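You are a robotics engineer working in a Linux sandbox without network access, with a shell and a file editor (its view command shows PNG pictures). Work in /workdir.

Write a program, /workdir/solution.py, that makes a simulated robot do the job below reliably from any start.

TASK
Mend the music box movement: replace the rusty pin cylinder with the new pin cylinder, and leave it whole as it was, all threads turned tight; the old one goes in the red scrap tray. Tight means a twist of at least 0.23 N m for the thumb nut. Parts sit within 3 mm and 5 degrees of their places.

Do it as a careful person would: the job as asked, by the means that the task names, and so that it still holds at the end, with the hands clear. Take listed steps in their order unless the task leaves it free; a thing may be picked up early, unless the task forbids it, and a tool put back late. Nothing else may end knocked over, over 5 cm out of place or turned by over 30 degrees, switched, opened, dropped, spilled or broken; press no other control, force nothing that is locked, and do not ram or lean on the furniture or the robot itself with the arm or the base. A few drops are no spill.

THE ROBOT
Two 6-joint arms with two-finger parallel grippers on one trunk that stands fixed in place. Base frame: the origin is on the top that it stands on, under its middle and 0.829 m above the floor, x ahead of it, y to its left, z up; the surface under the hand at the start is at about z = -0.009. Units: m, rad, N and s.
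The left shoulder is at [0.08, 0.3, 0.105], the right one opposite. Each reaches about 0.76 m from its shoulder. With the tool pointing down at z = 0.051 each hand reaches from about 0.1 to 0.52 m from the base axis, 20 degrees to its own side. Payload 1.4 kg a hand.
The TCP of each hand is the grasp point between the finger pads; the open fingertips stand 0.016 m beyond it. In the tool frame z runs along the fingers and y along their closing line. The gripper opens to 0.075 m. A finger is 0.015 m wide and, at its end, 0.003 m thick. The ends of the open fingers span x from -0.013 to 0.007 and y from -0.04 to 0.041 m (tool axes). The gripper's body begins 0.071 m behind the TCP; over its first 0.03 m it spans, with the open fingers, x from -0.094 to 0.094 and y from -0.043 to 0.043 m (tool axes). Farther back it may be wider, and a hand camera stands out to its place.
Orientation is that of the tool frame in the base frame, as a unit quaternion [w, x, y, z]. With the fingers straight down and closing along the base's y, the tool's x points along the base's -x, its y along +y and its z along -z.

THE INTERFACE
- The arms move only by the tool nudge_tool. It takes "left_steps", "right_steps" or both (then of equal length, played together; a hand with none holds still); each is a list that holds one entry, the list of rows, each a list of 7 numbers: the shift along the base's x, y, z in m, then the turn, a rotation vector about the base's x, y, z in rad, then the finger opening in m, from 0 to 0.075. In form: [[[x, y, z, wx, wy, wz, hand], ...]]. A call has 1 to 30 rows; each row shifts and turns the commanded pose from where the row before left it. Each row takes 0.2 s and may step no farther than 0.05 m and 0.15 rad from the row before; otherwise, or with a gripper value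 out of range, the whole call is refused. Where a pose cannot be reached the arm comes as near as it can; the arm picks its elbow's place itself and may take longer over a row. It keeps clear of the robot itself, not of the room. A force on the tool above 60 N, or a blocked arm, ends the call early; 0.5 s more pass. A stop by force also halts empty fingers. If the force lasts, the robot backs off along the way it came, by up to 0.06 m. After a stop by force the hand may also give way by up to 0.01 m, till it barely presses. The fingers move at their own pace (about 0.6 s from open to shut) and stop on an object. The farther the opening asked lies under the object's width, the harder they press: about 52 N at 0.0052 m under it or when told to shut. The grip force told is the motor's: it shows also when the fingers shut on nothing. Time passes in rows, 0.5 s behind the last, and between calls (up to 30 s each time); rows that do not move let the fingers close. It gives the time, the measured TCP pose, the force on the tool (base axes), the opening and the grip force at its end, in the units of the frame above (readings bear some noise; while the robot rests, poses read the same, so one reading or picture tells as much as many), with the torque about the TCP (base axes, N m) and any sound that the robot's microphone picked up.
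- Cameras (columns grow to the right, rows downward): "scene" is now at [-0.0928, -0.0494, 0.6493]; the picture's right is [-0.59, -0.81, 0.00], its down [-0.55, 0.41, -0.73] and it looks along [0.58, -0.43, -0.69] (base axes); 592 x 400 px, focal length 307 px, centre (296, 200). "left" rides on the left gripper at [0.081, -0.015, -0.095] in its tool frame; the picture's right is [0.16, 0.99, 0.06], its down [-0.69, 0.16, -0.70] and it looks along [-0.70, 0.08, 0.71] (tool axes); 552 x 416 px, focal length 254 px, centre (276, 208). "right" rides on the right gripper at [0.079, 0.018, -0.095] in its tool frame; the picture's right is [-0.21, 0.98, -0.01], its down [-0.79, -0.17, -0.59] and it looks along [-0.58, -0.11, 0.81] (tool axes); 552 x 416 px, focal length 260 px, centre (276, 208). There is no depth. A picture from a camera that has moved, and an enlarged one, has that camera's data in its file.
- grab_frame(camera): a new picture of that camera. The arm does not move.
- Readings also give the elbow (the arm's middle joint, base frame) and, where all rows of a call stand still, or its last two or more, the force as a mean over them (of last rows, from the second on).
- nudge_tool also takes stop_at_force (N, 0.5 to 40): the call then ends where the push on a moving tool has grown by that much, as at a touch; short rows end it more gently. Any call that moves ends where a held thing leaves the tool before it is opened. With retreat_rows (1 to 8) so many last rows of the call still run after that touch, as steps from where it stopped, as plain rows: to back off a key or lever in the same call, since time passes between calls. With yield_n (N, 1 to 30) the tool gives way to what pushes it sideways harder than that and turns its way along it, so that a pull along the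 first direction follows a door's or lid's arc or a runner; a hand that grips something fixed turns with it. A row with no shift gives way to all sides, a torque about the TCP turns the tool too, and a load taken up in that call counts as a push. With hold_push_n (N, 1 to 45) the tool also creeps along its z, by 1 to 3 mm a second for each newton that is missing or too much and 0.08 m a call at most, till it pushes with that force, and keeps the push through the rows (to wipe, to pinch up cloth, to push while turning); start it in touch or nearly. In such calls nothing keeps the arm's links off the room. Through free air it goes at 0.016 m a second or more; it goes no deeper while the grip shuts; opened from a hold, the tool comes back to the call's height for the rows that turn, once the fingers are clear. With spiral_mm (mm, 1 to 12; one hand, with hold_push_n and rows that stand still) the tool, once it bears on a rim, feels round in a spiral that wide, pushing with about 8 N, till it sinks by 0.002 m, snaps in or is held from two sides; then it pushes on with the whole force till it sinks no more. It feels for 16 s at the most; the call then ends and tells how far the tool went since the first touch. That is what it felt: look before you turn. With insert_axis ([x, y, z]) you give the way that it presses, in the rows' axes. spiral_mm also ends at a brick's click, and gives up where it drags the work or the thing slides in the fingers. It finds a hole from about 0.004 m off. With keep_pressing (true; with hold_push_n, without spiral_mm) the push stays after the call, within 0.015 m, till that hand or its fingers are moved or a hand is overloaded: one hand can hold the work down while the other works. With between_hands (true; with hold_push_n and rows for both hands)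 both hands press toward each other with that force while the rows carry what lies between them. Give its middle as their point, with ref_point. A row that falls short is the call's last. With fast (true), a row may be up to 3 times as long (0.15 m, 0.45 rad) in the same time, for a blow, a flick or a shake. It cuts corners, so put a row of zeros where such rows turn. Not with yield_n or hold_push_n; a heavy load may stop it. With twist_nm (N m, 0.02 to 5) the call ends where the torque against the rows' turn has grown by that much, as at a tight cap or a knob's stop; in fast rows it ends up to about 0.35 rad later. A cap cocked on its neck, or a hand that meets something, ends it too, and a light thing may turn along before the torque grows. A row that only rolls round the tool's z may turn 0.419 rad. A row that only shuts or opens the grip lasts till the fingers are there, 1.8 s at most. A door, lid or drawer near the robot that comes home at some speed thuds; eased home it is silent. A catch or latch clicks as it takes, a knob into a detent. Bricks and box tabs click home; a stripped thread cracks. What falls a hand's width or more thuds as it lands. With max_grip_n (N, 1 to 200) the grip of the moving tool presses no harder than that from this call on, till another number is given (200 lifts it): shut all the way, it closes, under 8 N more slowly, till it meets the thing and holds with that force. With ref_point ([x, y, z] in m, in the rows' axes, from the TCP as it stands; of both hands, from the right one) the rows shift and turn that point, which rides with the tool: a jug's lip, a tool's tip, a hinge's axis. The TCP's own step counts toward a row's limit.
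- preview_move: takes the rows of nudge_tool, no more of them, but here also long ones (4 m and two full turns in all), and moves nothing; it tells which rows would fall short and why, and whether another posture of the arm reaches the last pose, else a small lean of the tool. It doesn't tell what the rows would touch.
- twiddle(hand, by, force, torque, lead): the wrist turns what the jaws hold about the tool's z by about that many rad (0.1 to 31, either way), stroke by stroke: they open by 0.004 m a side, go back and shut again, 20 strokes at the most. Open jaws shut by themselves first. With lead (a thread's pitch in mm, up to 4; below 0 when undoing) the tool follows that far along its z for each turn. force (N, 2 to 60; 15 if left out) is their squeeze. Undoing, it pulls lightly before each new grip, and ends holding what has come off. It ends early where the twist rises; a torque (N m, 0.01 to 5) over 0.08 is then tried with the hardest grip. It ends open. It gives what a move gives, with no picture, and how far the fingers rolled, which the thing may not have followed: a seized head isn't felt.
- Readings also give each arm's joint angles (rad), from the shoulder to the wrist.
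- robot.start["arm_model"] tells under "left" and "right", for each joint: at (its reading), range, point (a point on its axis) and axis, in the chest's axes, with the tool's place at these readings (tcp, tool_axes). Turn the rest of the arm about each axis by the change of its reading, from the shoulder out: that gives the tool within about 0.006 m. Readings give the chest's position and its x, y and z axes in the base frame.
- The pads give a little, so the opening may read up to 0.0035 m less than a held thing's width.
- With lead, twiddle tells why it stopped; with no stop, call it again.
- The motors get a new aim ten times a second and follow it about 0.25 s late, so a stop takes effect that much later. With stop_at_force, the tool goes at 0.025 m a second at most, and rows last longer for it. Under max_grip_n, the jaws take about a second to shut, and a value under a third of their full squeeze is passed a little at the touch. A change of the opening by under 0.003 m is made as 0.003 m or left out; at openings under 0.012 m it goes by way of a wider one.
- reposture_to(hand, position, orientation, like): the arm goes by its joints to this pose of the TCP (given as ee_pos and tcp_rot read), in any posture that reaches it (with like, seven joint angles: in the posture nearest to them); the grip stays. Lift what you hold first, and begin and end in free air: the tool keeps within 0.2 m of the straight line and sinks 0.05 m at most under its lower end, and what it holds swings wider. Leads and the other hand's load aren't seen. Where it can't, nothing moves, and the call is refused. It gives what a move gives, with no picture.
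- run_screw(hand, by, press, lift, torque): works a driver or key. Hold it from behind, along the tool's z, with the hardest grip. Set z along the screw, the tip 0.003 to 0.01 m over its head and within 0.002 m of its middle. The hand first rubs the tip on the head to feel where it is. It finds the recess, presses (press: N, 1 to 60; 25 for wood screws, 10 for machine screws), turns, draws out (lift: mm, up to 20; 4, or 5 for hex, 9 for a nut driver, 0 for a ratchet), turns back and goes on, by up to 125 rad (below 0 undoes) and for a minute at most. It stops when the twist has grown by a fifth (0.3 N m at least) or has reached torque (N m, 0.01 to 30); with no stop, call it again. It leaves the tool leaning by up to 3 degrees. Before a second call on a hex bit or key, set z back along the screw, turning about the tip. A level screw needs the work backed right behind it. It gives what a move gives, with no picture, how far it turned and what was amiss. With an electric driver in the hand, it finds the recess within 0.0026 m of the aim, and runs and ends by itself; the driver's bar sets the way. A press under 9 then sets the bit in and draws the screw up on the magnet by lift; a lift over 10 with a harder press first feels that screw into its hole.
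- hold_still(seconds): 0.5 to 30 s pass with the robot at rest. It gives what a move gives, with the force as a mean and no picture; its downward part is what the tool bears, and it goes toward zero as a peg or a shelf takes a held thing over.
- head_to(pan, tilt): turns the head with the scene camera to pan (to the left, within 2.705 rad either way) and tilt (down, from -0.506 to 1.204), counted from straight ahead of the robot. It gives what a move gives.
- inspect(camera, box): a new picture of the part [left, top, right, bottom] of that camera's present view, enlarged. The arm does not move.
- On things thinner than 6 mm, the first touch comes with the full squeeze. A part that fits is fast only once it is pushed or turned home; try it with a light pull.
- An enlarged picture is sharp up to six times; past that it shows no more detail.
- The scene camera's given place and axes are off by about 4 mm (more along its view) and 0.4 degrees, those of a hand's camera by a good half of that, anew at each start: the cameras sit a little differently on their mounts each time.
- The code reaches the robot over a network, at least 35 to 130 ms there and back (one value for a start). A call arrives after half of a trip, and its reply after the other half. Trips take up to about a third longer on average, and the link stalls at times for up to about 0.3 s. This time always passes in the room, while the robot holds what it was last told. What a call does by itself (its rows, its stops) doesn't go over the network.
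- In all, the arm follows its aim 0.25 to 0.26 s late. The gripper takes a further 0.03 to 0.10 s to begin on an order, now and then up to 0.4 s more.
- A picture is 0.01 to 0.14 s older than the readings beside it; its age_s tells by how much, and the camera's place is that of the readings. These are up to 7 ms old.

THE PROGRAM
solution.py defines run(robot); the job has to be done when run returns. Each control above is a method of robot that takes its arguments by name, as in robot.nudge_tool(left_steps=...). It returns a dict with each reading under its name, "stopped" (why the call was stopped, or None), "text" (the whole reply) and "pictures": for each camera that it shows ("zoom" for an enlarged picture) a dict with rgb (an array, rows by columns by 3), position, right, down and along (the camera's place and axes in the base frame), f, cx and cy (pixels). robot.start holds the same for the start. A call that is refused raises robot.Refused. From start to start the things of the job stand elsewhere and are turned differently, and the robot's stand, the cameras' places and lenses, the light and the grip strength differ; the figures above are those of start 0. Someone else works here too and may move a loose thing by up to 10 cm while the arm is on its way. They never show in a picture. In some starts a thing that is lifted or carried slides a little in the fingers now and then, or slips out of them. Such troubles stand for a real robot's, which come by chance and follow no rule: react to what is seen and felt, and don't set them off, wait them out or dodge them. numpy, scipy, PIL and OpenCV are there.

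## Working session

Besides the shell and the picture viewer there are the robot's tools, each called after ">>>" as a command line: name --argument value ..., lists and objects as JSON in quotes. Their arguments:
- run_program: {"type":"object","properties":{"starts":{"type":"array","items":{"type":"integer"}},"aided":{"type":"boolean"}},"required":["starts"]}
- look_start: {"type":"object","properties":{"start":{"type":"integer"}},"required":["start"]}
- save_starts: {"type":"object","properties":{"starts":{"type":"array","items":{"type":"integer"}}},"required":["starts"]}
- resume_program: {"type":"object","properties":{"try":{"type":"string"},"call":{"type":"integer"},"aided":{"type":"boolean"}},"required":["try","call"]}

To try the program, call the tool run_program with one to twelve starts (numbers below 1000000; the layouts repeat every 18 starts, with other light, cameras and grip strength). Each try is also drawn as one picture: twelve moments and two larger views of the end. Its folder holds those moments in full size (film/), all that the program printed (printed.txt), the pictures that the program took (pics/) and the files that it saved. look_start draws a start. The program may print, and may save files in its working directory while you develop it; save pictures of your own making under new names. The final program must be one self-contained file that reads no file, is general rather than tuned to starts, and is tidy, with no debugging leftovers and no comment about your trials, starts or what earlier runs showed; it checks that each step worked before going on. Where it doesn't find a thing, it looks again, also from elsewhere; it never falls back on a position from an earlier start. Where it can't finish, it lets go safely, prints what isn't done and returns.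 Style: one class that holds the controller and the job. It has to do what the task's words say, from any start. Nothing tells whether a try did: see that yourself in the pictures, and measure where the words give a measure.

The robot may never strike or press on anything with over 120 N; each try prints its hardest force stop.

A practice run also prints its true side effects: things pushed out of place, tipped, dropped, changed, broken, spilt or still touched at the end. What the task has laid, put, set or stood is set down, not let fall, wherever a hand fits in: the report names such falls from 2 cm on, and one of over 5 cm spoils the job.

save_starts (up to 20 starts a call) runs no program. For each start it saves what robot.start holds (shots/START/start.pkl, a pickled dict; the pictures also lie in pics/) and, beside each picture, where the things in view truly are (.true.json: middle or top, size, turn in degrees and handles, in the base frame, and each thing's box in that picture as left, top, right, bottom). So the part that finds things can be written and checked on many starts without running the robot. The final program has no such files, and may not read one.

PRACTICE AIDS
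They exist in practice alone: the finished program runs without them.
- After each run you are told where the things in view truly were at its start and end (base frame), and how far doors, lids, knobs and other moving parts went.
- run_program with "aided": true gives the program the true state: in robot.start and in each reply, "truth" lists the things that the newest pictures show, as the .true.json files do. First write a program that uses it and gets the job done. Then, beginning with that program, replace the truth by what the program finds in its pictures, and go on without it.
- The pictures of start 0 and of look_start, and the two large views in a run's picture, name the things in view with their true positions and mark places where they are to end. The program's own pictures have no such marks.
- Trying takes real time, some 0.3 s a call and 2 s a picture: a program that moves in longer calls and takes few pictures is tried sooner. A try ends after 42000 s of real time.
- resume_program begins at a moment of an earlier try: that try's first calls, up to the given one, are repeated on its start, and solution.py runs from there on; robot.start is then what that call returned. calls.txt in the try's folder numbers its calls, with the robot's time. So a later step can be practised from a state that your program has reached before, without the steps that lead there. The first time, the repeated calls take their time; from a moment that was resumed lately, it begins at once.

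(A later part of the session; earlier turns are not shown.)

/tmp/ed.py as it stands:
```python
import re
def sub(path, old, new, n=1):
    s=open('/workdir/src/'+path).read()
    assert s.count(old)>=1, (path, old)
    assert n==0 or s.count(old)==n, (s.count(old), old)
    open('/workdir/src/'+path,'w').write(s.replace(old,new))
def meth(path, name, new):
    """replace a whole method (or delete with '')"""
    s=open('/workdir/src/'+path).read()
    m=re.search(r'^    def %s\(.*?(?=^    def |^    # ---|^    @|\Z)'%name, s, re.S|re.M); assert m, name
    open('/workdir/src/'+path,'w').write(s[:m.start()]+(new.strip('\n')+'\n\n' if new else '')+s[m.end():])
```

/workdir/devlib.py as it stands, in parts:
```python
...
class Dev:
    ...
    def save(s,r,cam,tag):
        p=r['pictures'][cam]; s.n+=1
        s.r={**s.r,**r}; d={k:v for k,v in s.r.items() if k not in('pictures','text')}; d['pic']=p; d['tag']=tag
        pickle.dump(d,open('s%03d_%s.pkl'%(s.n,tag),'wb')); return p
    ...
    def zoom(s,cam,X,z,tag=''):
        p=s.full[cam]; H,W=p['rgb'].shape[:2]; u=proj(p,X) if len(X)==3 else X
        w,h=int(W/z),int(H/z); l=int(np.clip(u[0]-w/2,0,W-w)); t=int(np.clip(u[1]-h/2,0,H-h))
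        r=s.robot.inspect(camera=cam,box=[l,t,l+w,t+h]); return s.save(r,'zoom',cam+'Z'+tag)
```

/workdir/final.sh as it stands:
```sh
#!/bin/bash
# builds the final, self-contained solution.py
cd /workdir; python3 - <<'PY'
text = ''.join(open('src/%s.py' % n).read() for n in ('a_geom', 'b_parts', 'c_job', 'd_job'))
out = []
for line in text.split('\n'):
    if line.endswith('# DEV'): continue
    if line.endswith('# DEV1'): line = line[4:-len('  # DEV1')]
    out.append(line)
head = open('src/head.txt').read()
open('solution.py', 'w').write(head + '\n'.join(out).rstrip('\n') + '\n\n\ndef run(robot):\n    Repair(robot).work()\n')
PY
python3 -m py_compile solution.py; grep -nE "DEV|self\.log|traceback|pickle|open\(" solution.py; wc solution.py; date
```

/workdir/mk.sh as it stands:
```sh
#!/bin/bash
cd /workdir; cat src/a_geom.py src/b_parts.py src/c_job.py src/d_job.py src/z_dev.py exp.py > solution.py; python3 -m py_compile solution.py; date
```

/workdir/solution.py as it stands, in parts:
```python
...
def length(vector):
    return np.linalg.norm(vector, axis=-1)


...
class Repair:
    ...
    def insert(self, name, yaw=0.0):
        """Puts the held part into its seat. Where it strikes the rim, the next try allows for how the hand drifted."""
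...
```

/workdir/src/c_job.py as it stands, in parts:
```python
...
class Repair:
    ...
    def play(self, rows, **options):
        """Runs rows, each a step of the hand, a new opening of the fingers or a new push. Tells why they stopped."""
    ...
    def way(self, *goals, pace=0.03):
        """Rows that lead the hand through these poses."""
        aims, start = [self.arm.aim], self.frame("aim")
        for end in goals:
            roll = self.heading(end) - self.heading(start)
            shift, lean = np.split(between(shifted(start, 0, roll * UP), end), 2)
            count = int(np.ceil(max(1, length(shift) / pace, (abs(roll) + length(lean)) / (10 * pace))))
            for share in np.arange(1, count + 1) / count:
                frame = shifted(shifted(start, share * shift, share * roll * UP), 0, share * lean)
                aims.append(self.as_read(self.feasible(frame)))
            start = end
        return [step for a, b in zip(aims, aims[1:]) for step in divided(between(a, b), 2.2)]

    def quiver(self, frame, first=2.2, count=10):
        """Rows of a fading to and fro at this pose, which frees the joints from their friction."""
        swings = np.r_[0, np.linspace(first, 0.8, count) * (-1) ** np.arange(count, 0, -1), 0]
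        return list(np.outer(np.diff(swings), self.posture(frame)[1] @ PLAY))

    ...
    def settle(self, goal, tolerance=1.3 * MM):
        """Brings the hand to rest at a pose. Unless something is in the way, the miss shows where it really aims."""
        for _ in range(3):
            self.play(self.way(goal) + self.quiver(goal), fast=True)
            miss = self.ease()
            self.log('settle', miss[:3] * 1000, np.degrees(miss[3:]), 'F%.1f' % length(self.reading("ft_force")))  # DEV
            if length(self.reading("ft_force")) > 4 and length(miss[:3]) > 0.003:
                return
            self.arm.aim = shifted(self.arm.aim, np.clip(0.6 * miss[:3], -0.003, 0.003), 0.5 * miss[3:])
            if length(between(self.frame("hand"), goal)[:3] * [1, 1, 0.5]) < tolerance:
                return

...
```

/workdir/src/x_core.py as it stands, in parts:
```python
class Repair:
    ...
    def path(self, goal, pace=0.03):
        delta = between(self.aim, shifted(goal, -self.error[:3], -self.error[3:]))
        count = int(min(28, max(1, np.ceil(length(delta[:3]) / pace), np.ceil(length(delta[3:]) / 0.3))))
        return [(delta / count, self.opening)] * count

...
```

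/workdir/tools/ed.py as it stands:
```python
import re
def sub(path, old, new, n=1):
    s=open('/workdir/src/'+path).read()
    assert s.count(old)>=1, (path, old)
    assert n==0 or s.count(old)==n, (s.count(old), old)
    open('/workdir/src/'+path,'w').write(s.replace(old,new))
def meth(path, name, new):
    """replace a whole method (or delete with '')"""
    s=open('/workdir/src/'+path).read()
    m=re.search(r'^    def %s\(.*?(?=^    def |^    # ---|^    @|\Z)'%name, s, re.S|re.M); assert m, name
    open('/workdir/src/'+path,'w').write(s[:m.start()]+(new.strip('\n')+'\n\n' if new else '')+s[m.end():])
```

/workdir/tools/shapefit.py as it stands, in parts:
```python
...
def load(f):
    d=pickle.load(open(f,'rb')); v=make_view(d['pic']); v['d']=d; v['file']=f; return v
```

>>> run_program --starts '[144]' --aided true

```text
start 144: the program ran to its end; ended at 911 s after 514 calls; force stops 0; side effects: none; picture: runs/063_start144/film.png
truly, at the start (base frame, m): new pin cylinder middle [0.328, -0.382, 0.022], turned -93.0 degrees; bearing keeper middle [0.32, -0.17, 0.056], turned -82.0 degrees; thumb nut middle [0.302, -0.108, 0.058], turned 149.0 degrees; thumb nut middle [0.32, -0.234, 0.057], turned -82.0 degrees; rusty pin cylinder middle [0.311, -0.171, 0.042], turned -82.0 degrees; red scrap tray top [0.231, -0.374, 0.002], turned -93.0 degrees; hair dryer switch middle [0.348, 0.252, 0.038], turned to -0.0 degrees (shut 0.0, open 50.0); hot roller middle [0.358, 0.309, 0.021], turned 87.0 degrees; nail lamp button middle [0.514, -0.295, 0.1], slid to -0.0 (shut 0.0, open 0.003); hair dryer middle [0.329, 0.22, 0.026], turned -93.0 degrees; cleaner start button middle [0.437, 0.395, 0.016], slid to -0.0 (shut 0.0, open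 0.003); nail lamp middle [0.497, -0.239, 0.043], turned -93.0 degrees; roller heater lid middle [0.517, 0.196, 0.092], turned to -0.0 degrees (shut 0.0, open 95.0); repair board middle [0.286, -0.258, 0.008], turned -93.0 degrees; music box movement middle [0.305, -0.172, 0.03], turned -82.0 degrees; ultrasonic cleaner lid middle [0.511, 0.441, 0.09], turned to -0.0 degrees (shut 0.0, open 100.0)
truly, at the end (base frame, m): new pin cylinder middle [0.309, -0.172, 0.042], turned -82.0 degrees; bearing keeper middle [0.318, -0.171, 0.056], turned -82.0 degrees; thumb nut middle [0.301, -0.108, 0.057], turned -2.0 degrees; thumb nut middle [0.318, -0.235, 0.057], turned -178.0 degrees; rusty pin cylinder middle [0.233, -0.373, 0.015], turned 88.0 degrees; red scrap tray top [0.231, -0.375, 0.002], turned -93.0 degrees; hair dryer switch middle [0.348, 0.252, 0.038], turned to -0.0 degrees (shut 0.0, open 50.0); hot roller middle [0.358, 0.309, 0.021], turned 87.0 degrees; hair dryer middle [0.329, 0.22, 0.026], turned -93.0 degrees; repair board middle [0.285, -0.259, 0.008], turned -93.0 degrees; cleaner start button middle [0.437, 0.395, 0.016], slid to -0.0 (shut 0.0, open 0.003); roller heater lid middle [0.517, 0.196, 0.092], turned to -0.0 degrees (shut 0.0, open 95.0); music box movement middle [0.304, -0.173, 0.03], turned -82.0 degrees; red scrap tray middle [0.231, -0.375, 0.006], turned -93.0 degrees; nail lamp button middle [0.514, -0.295, 0.1], slid to -0.0 (shut 0.0, open 0.003); ultrasonic cleaner lid middle [0.511, 0.441, 0.09], turned to -0.0 degrees (shut 0.0, open 100.0)
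truly, parts that move: hair dryer switch turns from 0 (shut) to 50 (open) degrees: -0 at the start, -0 to -0 on the way, -0 at the end; nail lamp button slides from 0 (shut) to 3 (open) mm: -0 at the start, -0 to -0 on the way, -0 at the end; cleaner start button slides from 0 (shut) to 3 (open) mm: -0 at the start, -0 to -0 on the way, -0 at the end; roller heater lid turns from 0 (shut) to 95 (open) degrees: -0 at the start, -0 to -0 on the way, -0 at the end; ultrasonic cleaner lid turns from 0 (shut) to 100 (open) degrees: -0 at the start, -0 to -0 on the way, -0 at the end; wax heat dial turns from 0 (shut) to 140 (open) degrees: 0 at the start, 0 to 0 on the way, 0 at the end; curling wand switch turns from 0 (shut) to 50 (open) degrees: -0 at the start, -0 to -0 on the way, -0 at the end; roller heater switch turns from 0 (shut) to 50 (open) degrees: -0 at the start, -0 to -0 on the way, -0 at the end
The rusty cylinder is in the tray, the new one and the keeper are in place, and the nuts are tight: 0.47 and 0.46 N m.
```

```bash
cd /workdir && ./final.sh && cmp solution.py solution_061.py && echo "final restored"; python3 - <<'E'
import json,glob,os,difflib
def calls(d):
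    out=[];t0=0
    for l in open(d+'/calls.txt'):
        p=l.split(); t=float(p[1]); out.append((int(p[0]),t,round(t-t0,1),p[3])); t0=t
    return out
a=calls('runs/062_start144')
pics=sorted(glob.glob('runs/062_start144/pics/*zoom.json'))
ins=[c for c in a if c[3]=='inspect']
m={c[0]:p for c,p in zip(ins,pics)}
print(len(ins),len(pics))
s=''
for n,t,dt,k in a:
    if 330<t<600:
        if k=='inspect':
            j=json.load(open(m[n])); s+=' [%d %s cam %s]'%(n,os.path.basename(m[n])[:3],','.join('%d'%(x*1000) for x in j['position']))
        else: s+=' %.1f'%dt
print(s)
E
```

```text
 1682 10034 84343 solution.py
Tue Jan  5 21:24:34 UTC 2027
final restored
187 187
 2.2 1.2 1.9 2.2 [162 192 cam 368,-154,191] [163 193 cam 368,-154,191] 4.4 [165 195 cam 141,-84,207] [166 196 cam 141,-84,207] 3.4 [168 198 cam 138,-69,136] 2.0 0.8 1.2 1.1 [173 204 cam 136,-71,139] 3.1 [175 206 cam 253,-171,204] 3.6 3.0 [178 209 cam 257,-168,166] 1.5 3.3 [181 212 cam 256,-168,185] 3.0 [183 215 cam 149,-179,208] [184 216 cam 149,-179,208] 2.9 [186 218 cam 149,-181,134] 2.0 1.2 1.2 [190 222 cam 146,-183,145] 3.0 [192 224 cam 313,-250,186] 3.9 3.0 [195 227 cam 315,-250,150] 1.6 2.4 [198 231 cam 314,-249,161] 3.0 [200 233 cam 187,-340,209] 2.4 [202 235 cam 244,-296,138] 2.3 0.7 1.2 1.2 [207 240 cam 243,-292,145] 2.4 [209 242 cam 183,-339,208] [210 243 cam 183,-339,208] 1.8 [212 245 cam 257,-347,208] [213 246 cam 257,-347,208] 2.9 [215 248 cam 314,-456,165] 4.0 [217 251 cam 315,-457,129] 3.2 3.0 [220 254 cam 314,-458,129] 1.6 2.5 [223 257 cam 313,-459,138] 3.4 [225 259 cam 316,-251,176] [226 260 cam 316,-251,176] 3.1 [228 262 cam 314,-251,160] [229 263 cam 314,-251,160] 2.6 [231 265 cam 314,-251,150] [232 266 cam 314,-251,150] 1.4 1.2 [235 270 cam 314,-252,176] 3.5 [237 272 cam 150,-183,154]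 3.4 1.0 3.0 [241 276 cam 154,-193,130] 2.7 [243 278 cam 221,-205,210] [244 279 cam 221,-205,210] 1.6 [246 281 cam 171,-220,211] 1.7 [248 283 cam 177,-229,210] 2.1 [250 285 cam 158,-208,153] 3.5 3.0 [253 289 cam 159,-209,118] 1.5 3.4 [256 292 cam 160,-210,138] 2.5 [258 294 cam 257,-173,203] [259 295 cam 257,-172,202] 3.2 3.0 [262 298 cam 258,-168,186] [263 299 cam 258,-168,186] 3.2 [265 301 cam 258,-169,187] [266 302 cam 258,-169,187] 3.2 [268 305 cam 258,-170,187] [269 306 cam 258,-170,187] 2.6 [271 308 cam 258,-169,177] [272 309 cam 258,-169,177] 2.4 [274 311 cam 257,-170,167] [275 312 cam 257,-170,167] 1.4 1.2 [278 315 cam 257,-170,194] 3.1 [280 317 cam 166,-141,155] 3.3 3.0 [283 320 cam 166,-142,118] 1.3 2.4 [286 323 cam 166,-143,131] 2.8 [288 325 cam 368,-152,199] [289 326 cam 368,-152,199] 3.2 [291 329 cam 368,-156,185] [292 330 cam 368,-156,185] 2.8 [294 332 cam 368,-156,180] [295 333 cam 368,-156,180] 2.8 [297 335 cam 369,-156,186] [298 336 cam 369,-156,186] 3.2 [300 338 cam 367,-156,187] [301 339 cam 367,-156,187] 3.1 3.1 [304 342 cam 366,-155,186] [305 343 cam 366,-155,186] 2.8 [307 345 cam 366,-155,175] [308 346 cam 366,-155,175] 3.6 5.6 [311 350 cam 367,-154,173] 1.8 2.7 5.5 [315 354 cam 366,-155,175] 1.8 4.1 5.6 [319 358 cam 368,-155,175] 1.8 2.6 5.6 [323 363 cam 365,-156,174] 1.8 3.6 5.6 [327 367 cam 366,-155,175] 1.6 3.0 5.6 [331 371 cam 366,-155,173] 1.6
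```

```bash
cd /workdir && python3 -c "
from PIL import Image
ims=[Image.open('runs/062_start144/pics/%s_zoom.png'%n) for n in (222,272,276,279)]
o=Image.new('RGB',(1000,754))
for k,i in enumerate(ims): o.paste(i.resize((500,377)),(500*(k%2),377*(k//2)))
o.save('pics/hit144.png')"
```

```text
(no output)
```

View /workdir/pics/hit144.png

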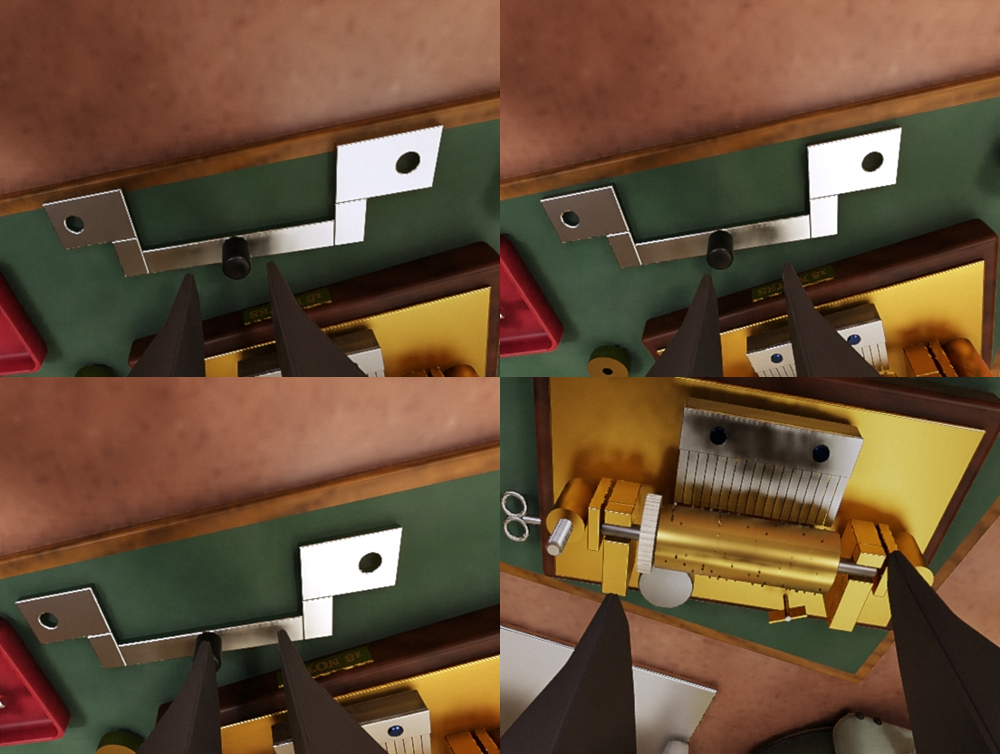

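```bash
cd /workdir && python3 - <<'E'
import sys; sys.path.insert(0,'tools')
from ed import *
sub('c_job.py','''(abs(roll) + length(lean)) / (10 * pace))))''','''(abs(roll) + length(lean)) / 0.3)))''')
sub('c_job.py','''        """Rows that lead the hand through these poses."""''','''        """Rows that lead the hand through these poses, shifting it by the pace in each at most."""''')
sub('c_job.py','''self.play(self.way(goal) + self.quiver(goal), fast=True)''','''self.play(self.way(goal, pace=0.008) + self.quiver(goal), fast=True)''')
E
./final.sh; awk 'length>120' solution.py | head; diff solution.py solution_061.py; rm -rf src_bak064; cp -r src src_bak064; cp solution.py solution_064.py
```

```text
 1682 10042 84388 solution.py
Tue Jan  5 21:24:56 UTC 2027
701c701
<         """Rows that lead the hand through these poses, shifting it by the pace in each at most."""
---
>         """Rows that lead the hand through these poses."""
706c706
<             count = int(np.ceil(max(1, length(shift) / pace, (abs(roll) + length(lean)) / 0.3)))
---
>             count = int(np.ceil(max(1, length(shift) / pace, (abs(roll) + length(lean)) / (10 * pace))))
740c740
<             self.play(self.way(goal, pace=0.008) + self.quiver(goal), fast=True)
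---
>             self.play(self.way(goal) + self.quiver(goal), fast=True)
```

>>> run_program --starts '[149,150,151,152,153,154,155,156,157,158,160,162]'

```text
start 149: the program ran to its end; ended at 873 s after 446 calls; force stops 0; side effects: none; picture: runs/064_start149/film.png
truly, at the start (base frame, m): new pin cylinder middle [0.366, -0.299, 0.025], turned -92.0 degrees; bearing keeper middle [0.388, -0.102, 0.06], turned -89.0 degrees; thumb nut middle [0.378, -0.038, 0.062], turned -40.0 degrees; thumb nut middle [0.38, -0.166, 0.06], turned -89.0 degrees; rusty pin cylinder middle [0.379, -0.102, 0.046], turned -89.0 degrees; red scrap tray top [0.269, -0.292, 0.006], turned -92.0 degrees; hair dryer switch middle [0.381, 0.335, 0.042], turned to -0.0 degrees (shut 0.0, open 50.0); hair dryer middle [0.362, 0.303, 0.03], turned -92.0 degrees; hot roller middle [0.39, 0.392, 0.024], turned 88.0 degrees; roller heater lid middle [0.55, 0.28, 0.096], turned to -0.0 degrees (shut 0.0, open 95.0); roller heater switch middle [0.478, 0.208, 0.022], turned to -0.0 degrees (shut 0.0, open 50.0); red scrap tray middle [0.269, -0.292, 0.01], turned -92.0 degrees; nail lamp button middle [0.552, -0.21, 0.103], slid to -0.0 (shut 0.0, open 0.003); curling wand cord middle [0.54, -0.381, 0.043]; repair board middle [0.323, -0.176, 0.012], turned -92.0 degrees; roller heater middle [0.551, 0.28, 0.029], turned -92.0 degrees
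truly, at the end (base frame, m): new pin cylinder middle [0.38, -0.103, 0.046], turned -91.0 degrees; bearing keeper middle [0.39, -0.104, 0.059], turned -90.0 degrees; thumb nut middle [0.381, -0.04, 0.06], turned -123.0 degrees; thumb nut middle [0.38, -0.168, 0.06], turned -156.0 degrees; rusty pin cylinder middle [0.272, -0.295, 0.019], turned -93.0 degrees; red scrap tray top [0.269, -0.293, 0.006], turned -92.0 degrees; hair dryer switch middle [0.381, 0.335, 0.042], turned to -0.0 degrees (shut 0.0, open 50.0); hair dryer middle [0.362, 0.303, 0.03], turned -92.0 degrees; hot roller middle [0.39, 0.392, 0.024], turned 88.0 degrees; red scrap tray middle [0.269, -0.293, 0.01], turned -92.0 degrees; roller heater lid middle [0.55, 0.28, 0.096], turned to -0.0 degrees (shut 0.0, open 95.0); roller heater switch middle [0.478, 0.208, 0.022], turned to -0.0 degrees (shut 0.0, open 50.0); repair board middle [0.323, -0.176, 0.012], turned -92.0 degrees; roller heater middle [0.551, 0.28, 0.029], turned -92.0 degrees; curling wand switch middle [0.272, -0.454, 0.039], turned to -0.0 degrees (shut 0.0, open 50.0); cleaner start button middle [0.468, 0.479, 0.019], slid to -0.0 (shut 0.0, open 0.003)
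truly, parts that move: hair dryer switch turns from 0 (shut) to 50 (open) degrees: -0 at the start, -0 to -0 on the way, -0 at the end; roller heater lid turns from 0 (shut) to 95 (open) degrees: -0 at the start, -0 to -0 on the way, -0 at the end; roller heater switch turns from 0 (shut) to 50 (open) degrees: -0 at the start, -0 to -0 on the way, -0 at the end; nail lamp button slides from 0 (shut) to 3 (open) mm: -0 at the start, -0 to -0 on the way, -0 at the end; wax heat dial turns from 0 (shut) to 140 (open) degrees: 0 at the start, 0 to 0 on the way, 0 at the end; cleaner start button slides from 0 (shut) to 3 (open) mm: -0 at the start, -0 to -0 on the way, -0 at the end; curling wand switch turns from 0 (shut) to 50 (open) degrees: -0 at the start, -0 to -0 on the way, -0 at the end
The rusty cylinder is in the tray, the new one and the keeper are in place, and the nuts are tight: 0.60 and 0.58 N m.

start 150: the program ran to its end; ended at 829 s after 446 calls; force stops 0; side effects: none; picture: runs/064_start150/film.png
truly, at the start (base frame, m): new pin cylinder middle [0.306, -0.371, 0.024], turned -101.0 degrees; bearing keeper middle [0.357, -0.177, 0.056], turned -97.0 degrees; thumb nut middle [0.356, -0.115, 0.058], turned 25.0 degrees; thumb nut middle [0.341, -0.236, 0.058], turned -151.0 degrees; rusty pin cylinder middle [0.349, -0.176, 0.043], turned -97.0 degrees; red scrap tray top [0.216, -0.351, 0.006], turned -101.0 degrees; hair dryer switch middle [0.417, 0.248, 0.042], turned to -0.0 degrees (shut 0.0, open 50.0); hair dryer middle [0.394, 0.219, 0.03], turned -101.0 degrees; nail lamp button middle [0.504, -0.317, 0.103], slid to -0.0 (shut 0.0, open 0.003); hot roller middle [0.435, 0.302, 0.024], turned 79.0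 degrees; nail lamp middle [0.495, -0.259, 0.047], turned -101.0 degrees; music box movement middle [0.344, -0.175, 0.032], turned -97.0 degrees; repair board middle [0.283, -0.249, 0.011], turned -101.0 degrees; roller heater switch middle [0.494, 0.108, 0.022], turned to -0.0 degrees (shut 0.0, open 50.0); roller heater lid middle [0.577, 0.168, 0.096], turned to -0.0 degrees (shut 0.0, open 95.0); toothbrush charger middle [0.485, -0.441, 0.011], turned -101.0 degrees
truly, at the end (base frame, m): new pin cylinder middle [0.351, -0.179, 0.043], turned -99.0 degrees; bearing keeper middle [0.359, -0.181, 0.056], turned -98.0 degrees; thumb nut middle [0.359, -0.119, 0.057], turned 43.0 degrees; thumb nut middle [0.341, -0.239, 0.057], turned -90.0 degrees; rusty pin cylinder middle [0.218, -0.346, 0.018], turned 81.0 degrees; red scrap tray top [0.217, -0.351, 0.006], turned -101.0 degrees; hair dryer switch middle [0.417, 0.248, 0.042], turned to -0.0 degrees (shut 0.0, open 50.0); hair dryer middle [0.394, 0.219, 0.03], turned -101.0 degrees; hot roller middle [0.435, 0.302, 0.024], turned 79.0 degrees; repair board middle [0.283, -0.249, 0.011], turned -101.0 degrees; music box movement middle [0.345, -0.178, 0.032], turned -99.0 degrees; red scrap tray middle [0.217, -0.351, 0.009], turned -101.0 degrees; nail lamp button middle [0.504, -0.317, 0.103], slid to -0.0 (shut 0.0, open 0.003); roller heater switch middle [0.494, 0.108, 0.022], turned to -0.0 degrees (shut 0.0, open 50.0); roller heater lid middle [0.577, 0.168, 0.096], turned to -0.0 degrees (shut 0.0, open 95.0); nail lamp middle [0.495, -0.259, 0.047], turned -101.0 degrees
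truly, parts that move: hair dryer switch turns from 0 (shut) to 50 (open) degrees: -0 at the start, -0 to -0 on the way, -0 at the end; nail lamp button slides from 0 (shut) to 3 (open) mm: -0 at the start, -0 to -0 on the way, -0 at the end; roller heater switch turns from 0 (shut) to 50 (open) degrees: -0 at the start, -0 to -0 on the way, -0 at the end; roller heater lid turns from 0 (shut) to 95 (open) degrees: -0 at the start, -0 to -0 on the way, -0 at the end; wax heat dial turns from 0 (shut) to 140 (open) degrees: 0 at the start, 0 to 0 on the way, 0 at the end; cleaner start button slides from 0 (shut) to 3 (open) mm: -0 at the start, -0 to -0 on the way, -0 at the end; curling wand switch turns from 0 (shut) to 50 (open) degrees: -0 at the start, -0 to -0 on the way, -0 at the end
The rusty cylinder is in the tray, the new one and the keeper are in place, and the nuts are tight: 0.50 and 0.59 N m.

start 151: the program ran to its end; ended at 867 s after 471 calls; force stops 0; side effects: none; picture: runs/064_start151/film.png
truly, at the start (base frame, m): new pin cylinder middle [0.335, -0.4, 0.03], turned -92.0 degrees; bearing keeper middle [0.343, -0.2, 0.064], turned -92.0 degrees; thumb nut middle [0.336, -0.137, 0.065], turned -171.0 degrees; thumb nut middle [0.333, -0.263, 0.065], turned -92.0 degrees; rusty pin cylinder middle [0.334, -0.2, 0.05], turned -92.0 degrees; hot roller middle [0.363, 0.298, 0.03], turned 106.0 degrees; hair dryer switch middle [0.344, 0.232, 0.047], turned to -0.0 degrees (shut 0.0, open 50.0); nail lamp button middle [0.52, -0.311, 0.108], slid to -0.0 (shut 0.0, open 0.003); cleaner start button middle [0.429, 0.376, 0.025], slid to -0.0 (shut 0.0, open 0.003); nail lamp middle [0.502, -0.256, 0.052],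 turned -92.0 degrees; music box movement middle [0.329, -0.2, 0.039], turned -92.0 degrees; hair dryer middle [0.325, 0.199, 0.035], turned -92.0 degrees; repair board middle [0.291, -0.28, 0.017], turned -92.0 degrees; roller heater lid middle [0.514, 0.179, 0.101], turned to -0.0 degrees (shut 0.0, open 95.0); ultrasonic cleaner lid middle [0.502, 0.424, 0.099], turned to -0.0 degrees (shut 0.0, open 100.0); hair dryer cord middle [0.566, 0.324, 0.055]
truly, at the end (base frame, m): new pin cylinder middle [0.333, -0.203, 0.05], turned -92.0 degrees; bearing keeper middle [0.342, -0.203, 0.064], turned -92.0 degrees; thumb nut middle [0.335, -0.14, 0.065], turned 107.0 degrees; thumb nut middle [0.331, -0.266, 0.065], turned 156.0 degrees; rusty pin cylinder middle [0.243, -0.396, 0.023], turned 90.0 degrees; red scrap tray top [0.239, -0.396, 0.011], turned -92.0 degrees; hot roller middle [0.363, 0.298, 0.03], turned 106.0 degrees; hair dryer switch middle [0.344, 0.232, 0.047], turned to -0.0 degrees (shut 0.0, open 50.0); cleaner start button middle [0.429, 0.376, 0.025], slid to -0.0 (shut 0.0, open 0.003); repair board middle [0.29, -0.281, 0.017], turned -92.0 degrees; music box movement middle [0.328, -0.203, 0.039], turned -92.0 degrees; hair dryer middle [0.325, 0.199, 0.035], turned -92.0 degrees; roller heater lid middle [0.514, 0.179, 0.101], turned to -0.0 degrees (shut 0.0, open 95.0); ultrasonic cleaner lid middle [0.502, 0.424, 0.099], turned to -0.0 degrees (shut 0.0, open 100.0); hair dryer cord middle [0.566, 0.324, 0.055]; ultrasonic cleaner middle [0.498, 0.424, 0.047], turned -92.0 degrees
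truly, parts that move: hair dryer switch turns from 0 (shut) to 50 (open) degrees: -0 at the start, -0 to -0 on the way, -0 at the end; nail lamp button slides from 0 (shut) to 3 (open) mm: -0 at the start, -0 to -0 on the way, -0 at the end; cleaner start button slides from 0 (shut) to 3 (open) mm: -0 at the start, -0 to -0 on the way, -0 at the end; roller heater lid turns from 0 (shut) to 95 (open) degrees: -0 at the start, -0 to -0 on the way, -0 at the end; ultrasonic cleaner lid turns from 0 (shut) to 100 (open) degrees: -0 at the start, -0 to -0 on the way, -0 at the end; curling wand switch turns from 0 (shut) to 50 (open) degrees: -0 at the start, -0 to -0 on the way, -0 at the end; wax heat dial turns from 0 (shut) to 140 (open) degrees: 0 at the start, 0 to 0 on the way, 0 at the end
The rusty cylinder is in the tray, the new one and the keeper are in place, and the nuts are tight: 0.49 and 0.48 N m.

start 152: the program ran to its end; ended at 1018 s after 508 calls; force stops 0; side effects: none; picture: runs/064_start152/film.png
truly, at the start (base frame, m): new pin cylinder middle [0.423, -0.278, 0.027], turned -76.0 degrees; bearing keeper middle [0.387, -0.098, 0.061], turned -77.0 degrees; thumb nut middle [0.364, -0.039, 0.064], turned 22.0 degrees; thumb nut middle [0.392, -0.162, 0.064], turned -101.0 degrees; rusty pin cylinder middle [0.378, -0.1, 0.047], turned -77.0 degrees; red scrap tray top [0.33, -0.299, 0.008], turned -76.0 degrees; roller heater lid middle [0.437, 0.328, 0.098], turned to -0.0 degrees (shut 0.0, open 95.0); roller heater switch middle [0.388, 0.238, 0.025], turned to -0.0 degrees (shut 0.0, open 50.0); roller heater middle [0.438, 0.328, 0.032], turned -76.0 degrees; red scrap tray middle [0.33, -0.299, 0.012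], turned -76.0 degrees; hair dryer switch middle [0.259, 0.333, 0.044], turned to -0.0 degrees (shut 0.0, open 50.0); repair board middle [0.348, -0.174, 0.014], turned -76.0 degrees; curling wand switch middle [0.377, -0.455, 0.041], turned to -0.0 degrees (shut 0.0, open 50.0); roller heater cord middle [0.533, 0.429, 0.078]; hot roller middle [0.252, 0.39, 0.027], turned 104.0 degrees; hair dryer middle [0.25, 0.296, 0.032], turned -76.0 degrees
truly, at the end (base frame, m): new pin cylinder middle [0.376, -0.1, 0.047], turned -78.0 degrees; bearing keeper middle [0.384, -0.099, 0.061], turned -77.0 degrees; thumb nut middle [0.362, -0.039, 0.062], turned 99.0 degrees; thumb nut middle [0.388, -0.162, 0.062], turned -7.0 degrees; rusty pin cylinder middle [0.33, -0.297, 0.021], turned 105.0 degrees; red scrap tray top [0.329, -0.299, 0.008], turned -76.0 degrees; roller heater lid middle [0.437, 0.328, 0.098], turned to -0.0 degrees (shut 0.0, open 95.0); roller heater switch middle [0.388, 0.238, 0.025], turned to -0.0 degrees (shut 0.0, open 50.0); roller heater middle [0.438, 0.328, 0.032], turned -76.0 degrees; red scrap tray middle [0.329, -0.299, 0.012], turned -76.0 degrees; hair dryer switch middle [0.259, 0.333, 0.044], turned to -0.0 degrees (shut 0.0, open 50.0); repair board middle [0.346, -0.174, 0.014], turned -76.0 degrees; roller heater cord middle [0.533, 0.429, 0.078]; hot roller middle [0.252, 0.39, 0.027], turned 104.0 degrees; hair dryer middle [0.25, 0.296, 0.032], turned -76.0 degrees; curling wand switch middle [0.377, -0.455, 0.041], turned to -0.0 degrees (shut 0.0, open 50.0)
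truly, parts that move: roller heater lid turns from 0 (shut) to 95 (open) degrees: -0 at the start, -0 to -0 on the way, -0 at the end; roller heater switch turns from 0 (shut) to 50 (open) degrees: -0 at the start, -0 to -0 on the way, -0 at the end; hair dryer switch turns from 0 (shut) to 50 (open) degrees: -0 at the start, -0 to -0 on the way, -0 at the end; curling wand switch turns from 0 (shut) to 50 (open) degrees: -0 at the start, -0 to -0 on the way, -0 at the end; nail lamp button slides from 0 (shut) to 3 (open) mm: -0 at the start, -0 to -0 on the way, -0 at the end; wax heat dial turns from 0 (shut) to 140 (open) degrees: 0 at the start, 0 to 0 on the way, 0 at the end
The rusty cylinder is in the tray, the new one and the keeper are in place, and the nuts are tight: 0.56 and 0.45 N m.

start 153: the program ran to its end; ended at 952 s after 474 calls; force stops 0; side effects: none; picture: runs/064_start153/film.png
truly, at the start (base frame, m): new pin cylinder middle [0.381, -0.374, 0.026], turned -86.0 degrees; bearing keeper middle [0.369, -0.173, 0.06], turned -86.0 degrees; thumb nut middle [0.356, -0.111, 0.063], turned -55.0 degrees; thumb nut middle [0.364, -0.237, 0.062], turned 139.0 degrees; rusty pin cylinder middle [0.36, -0.174, 0.046], turned -86.0 degrees; red scrap tray top [0.285, -0.378, 0.007], turned -86.0 degrees; hair dryer switch middle [0.326, 0.256, 0.043], turned to -0.0 degrees (shut 0.0, open 50.0); hot roller middle [0.33, 0.314, 0.025], turned 94.0 degrees; roller heater lid middle [0.501, 0.22, 0.097], turned to -0.0 degrees (shut 0.0, open 95.0); repair board middle [0.324, -0.258, 0.013], turned -86.0 degrees; cleaner start button middle [0.397, 0.409, 0.02], slid to -0.0 (shut 0.0, open 0.003); hair dryer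 middle [0.312, 0.222, 0.031], turned -86.0 degrees; nail lamp button middle [0.556, -0.267, 0.104], slid to -0.0 (shut 0.0, open 0.003); roller heater middle [0.502, 0.22, 0.03], turned -86.0 degrees; music box movement middle [0.355, -0.174, 0.034], turned -86.0 degrees; hair dryer cord middle [0.539, 0.369, 0.051]
truly, at the end (base frame, m): new pin cylinder middle [0.358, -0.177, 0.046], turned -87.0 degrees; bearing keeper middle [0.368, -0.178, 0.06], turned -87.0 degrees; thumb nut middle [0.355, -0.114, 0.061], turned -142.0 degrees; thumb nut middle [0.362, -0.241, 0.061], turned 77.0 degrees; rusty pin cylinder middle [0.287, -0.382, 0.02], turned 95.0 degrees; red scrap tray top [0.284, -0.379, 0.007], turned -86.0 degrees; hair dryer switch middle [0.326, 0.256, 0.043], turned to -0.0 degrees (shut 0.0, open 50.0); hot roller middle [0.33, 0.314, 0.025], turned 94.0 degrees; roller heater lid middle [0.501, 0.22, 0.097], turned to -0.0 degrees (shut 0.0, open 95.0); repair board middle [0.324, -0.259, 0.013], turned -86.0 degrees; cleaner start button middle [0.397, 0.409, 0.02], slid to -0.0 (shut 0.0, open 0.003); hair dryer middle [0.312, 0.222, 0.031], turned -86.0 degrees; roller heater middle [0.502, 0.22, 0.03], turned -86.0 degrees; red scrap tray middle [0.284, -0.379, 0.011], turned -86.0 degrees; music box movement middle [0.353, -0.178, 0.034], turned -87.0 degrees; hair dryer cord middle [0.539, 0.369, 0.051]
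truly, parts that move: hair dryer switch turns from 0 (shut) to 50 (open) degrees: -0 at the start, -0 to -0 on the way, -0 at the end; roller heater lid turns from 0 (shut) to 95 (open) degrees: -0 at the start, -0 to -0 on the way, -0 at the end; cleaner start button slides from 0 (shut) to 3 (open) mm: -0 at the start, -0 to -0 on the way, -0 at the end; nail lamp button slides from 0 (shut) to 3 (open) mm: -0 at the start, -0 to -0 on the way, -0 at the end; ultrasonic cleaner lid turns from 0 (shut) to 100 (open) degrees: -0 at the start, -0 to -0 on the way, -0 at the end; wax heat dial turns from 0 (shut) to 140 (open) degrees: 0 at the start, 0 to 0 on the way, 0 at the end; curling wand switch turns from 0 (shut) to 50 (open) degrees: -0 at the start, -0 to -0 on the way, -0 at the end
The rusty cylinder is in the tray, the new one and the keeper are in place, and the nuts are tight: 0.46 and 0.52 N m.

start 154: the program ran to its end; ended at 848 s after 430 calls; force stops 0; side effects: none; picture: runs/064_start154/film.png
truly, at the start (base frame, m): new pin cylinder middle [0.391, -0.331, 0.03], turned -83.0 degrees; bearing keeper middle [0.377, -0.137, 0.065], turned -77.0 degrees; thumb nut middle [0.354, -0.076, 0.068], turned 161.0 degrees; thumb nut middle [0.382, -0.203, 0.066], turned -77.0 degrees; rusty pin cylinder middle [0.368, -0.139, 0.051], turned -77.0 degrees; red scrap tray top [0.292, -0.341, 0.011], turned -83.0 degrees; roller heater lid middle [0.473, 0.273, 0.1], turned to -0.0 degrees (shut 0.0, open 95.0); hair dryer switch middle [0.297, 0.299, 0.046], turned to -0.0 degrees (shut 0.0, open 50.0); roller heater middle [0.474, 0.273, 0.034], turned -83.0 degrees; roller heater switch middle [0.414, 0.19, 0.027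], turned to -0.0 degrees (shut 0.0, open 50.0); hot roller middle [0.297, 0.356, 0.029], turned 97.0 degrees; repair board middle [0.326, -0.215, 0.016], turned -83.0 degrees; red scrap tray middle [0.292, -0.341, 0.015], turned -83.0 degrees; hair dryer middle [0.284, 0.264, 0.034], turned -83.0 degrees; nail lamp button middle [0.557, -0.21, 0.108], slid to -0.0 (shut 0.0, open 0.003); hair dryer cord middle [0.502, 0.424, 0.054]
truly, at the end (base frame, m): new pin cylinder middle [0.368, -0.141, 0.051], turned -78.0 degrees; bearing keeper middle [0.377, -0.141, 0.065], turned -78.0 degrees; thumb nut middle [0.355, -0.078, 0.066], turned 5.0 degrees; thumb nut middle [0.382, -0.206, 0.066], turned 22.0 degrees; rusty pin cylinder middle [0.294, -0.341, 0.024], turned 98.0 degrees; red scrap tray top [0.292, -0.342, 0.011], turned -83.0 degrees; roller heater lid middle [0.473, 0.273, 0.1], turned to -0.0 degrees (shut 0.0, open 95.0); hair dryer switch middle [0.297, 0.299, 0.046], turned to -0.0 degrees (shut 0.0, open 50.0); roller heater middle [0.474, 0.273, 0.034], turned -83.0 degrees; red scrap tray middle [0.292, -0.342, 0.015], turned -83.0 degrees; roller heater switch middle [0.414, 0.19, 0.027], turned to -0.0 degrees (shut 0.0, open 50.0); hot roller middle [0.297, 0.356, 0.029], turned 97.0 degrees; repair board middle [0.326, -0.216, 0.016], turned -83.0 degrees; hair dryer middle [0.284, 0.264, 0.034], turned -83.0 degrees; hair dryer cord middle [0.502, 0.424, 0.054]; cleaner start button middle [0.358, 0.455, 0.024], slid to -0.0 (shut 0.0, open 0.003)
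truly, parts that move: roller heater lid turns from 0 (shut) to 95 (open) degrees: -0 at the start, -0 to -0 on the way, -0 at the end; hair dryer switch turns from 0 (shut) to 50 (open) degrees: -0 at the start, -0 to -0 on the way, -0 at the end; roller heater switch turns from 0 (shut) to 50 (open) degrees: -0 at the start, -0 to -0 on the way, -0 at the end; nail lamp button slides from 0 (shut) to 3 (open) mm: -0 at the start, -0 to -0 on the way, -0 at the end; cleaner start button slides from 0 (shut) to 3 (open) mm: -0 at the start, -0 to -0 on the way, -0 at the end; wax heat dial turns from 0 (shut) to 140 (open) degrees: 0 at the start, 0 to 0 on the way, 0 at the end; curling wand switch turns from 0 (shut) to 50 (open) degrees: -0 at the start, -0 to -0 on the way, -0 at the end
The rusty cylinder is in the tray, the new one and the keeper are in place, and the nuts are tight: 0.50 and 0.54 N m.

start 155: the program ran to its end; ended at 1036 s after 543 calls; force stops 0; side effects: none; picture: runs/064_start155/film.png
truly, at the start (base frame, m): new pin cylinder middle [0.389, -0.274, 0.014], turned -176.0 degrees; bearing keeper middle [0.381, -0.091, 0.057], turned -95.0 degrees; thumb nut middle [0.378, -0.029, 0.059], turned 129.0 degrees; thumb nut middle [0.366, -0.151, 0.058], turned -95.0 degrees; rusty pin cylinder middle [0.372, -0.09, 0.044], turned -95.0 degrees; red scrap tray top [0.277, -0.292, 0.007], turned -91.0 degrees; hair dryer switch middle [0.368, 0.333, 0.043], turned to -0.0 degrees (shut 0.0, open 50.0); hair dryer middle [0.35, 0.3, 0.031], turned -91.0 degrees; hot roller middle [0.376, 0.39, 0.025], turned 89.0 degrees; roller heater lid middle [0.539, 0.283, 0.097], turned to -0.0 degrees (shut 0.0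, open 95.0); roller heater switch middle [0.468, 0.209, 0.023], turned to -0.0 degrees (shut 0.0, open 50.0); red scrap tray middle [0.277, -0.292, 0.011], turned -91.0 degrees; roller heater middle [0.54, 0.283, 0.03], turned -91.0 degrees; nail lamp button middle [0.554, -0.207, 0.104], slid to -0.0 (shut 0.0, open 0.003); repair board middle [0.324, -0.18, 0.012], turned -91.0 degrees; curling wand cord middle [0.547, -0.379, 0.044]
truly, at the end (base frame, m): new pin cylinder middle [0.367, -0.097, 0.044], turned -121.0 degrees; bearing keeper middle [0.374, -0.101, 0.057], turned -120.0 degrees; thumb nut middle [0.398, -0.044, 0.058], turned 116.0 degrees; thumb nut middle [0.336, -0.149, 0.058], turned -113.0 degrees; rusty pin cylinder middle [0.276, -0.29, 0.019], turned 90.0 degrees; red scrap tray top [0.274, -0.292, 0.007], turned -91.0 degrees; hair dryer switch middle [0.368, 0.333, 0.043], turned to -0.0 degrees (shut 0.0, open 50.0); hair dryer middle [0.35, 0.3, 0.031], turned -91.0 degrees; hot roller middle [0.376, 0.39, 0.025], turned 89.0 degrees; roller heater lid middle [0.539, 0.283, 0.097], turned to -0.0 degrees (shut 0.0, open 95.0); red scrap tray middle [0.274, -0.292, 0.011], turned -91.0 degrees; roller heater switch middle [0.468, 0.209, 0.023], turned to -0.0 degrees (shut 0.0, open 50.0); roller heater middle [0.54, 0.283, 0.03], turned -91.0 degrees; repair board middle [0.322, -0.18, 0.012], turned -91.0 degrees; curling wand switch middle [0.281, -0.459, 0.04], turned to -0.0 degrees (shut 0.0, open 50.0); cleaner start button middle [0.451, 0.479, 0.02], slid to -0.0 (shut 0.0, open 0.003)
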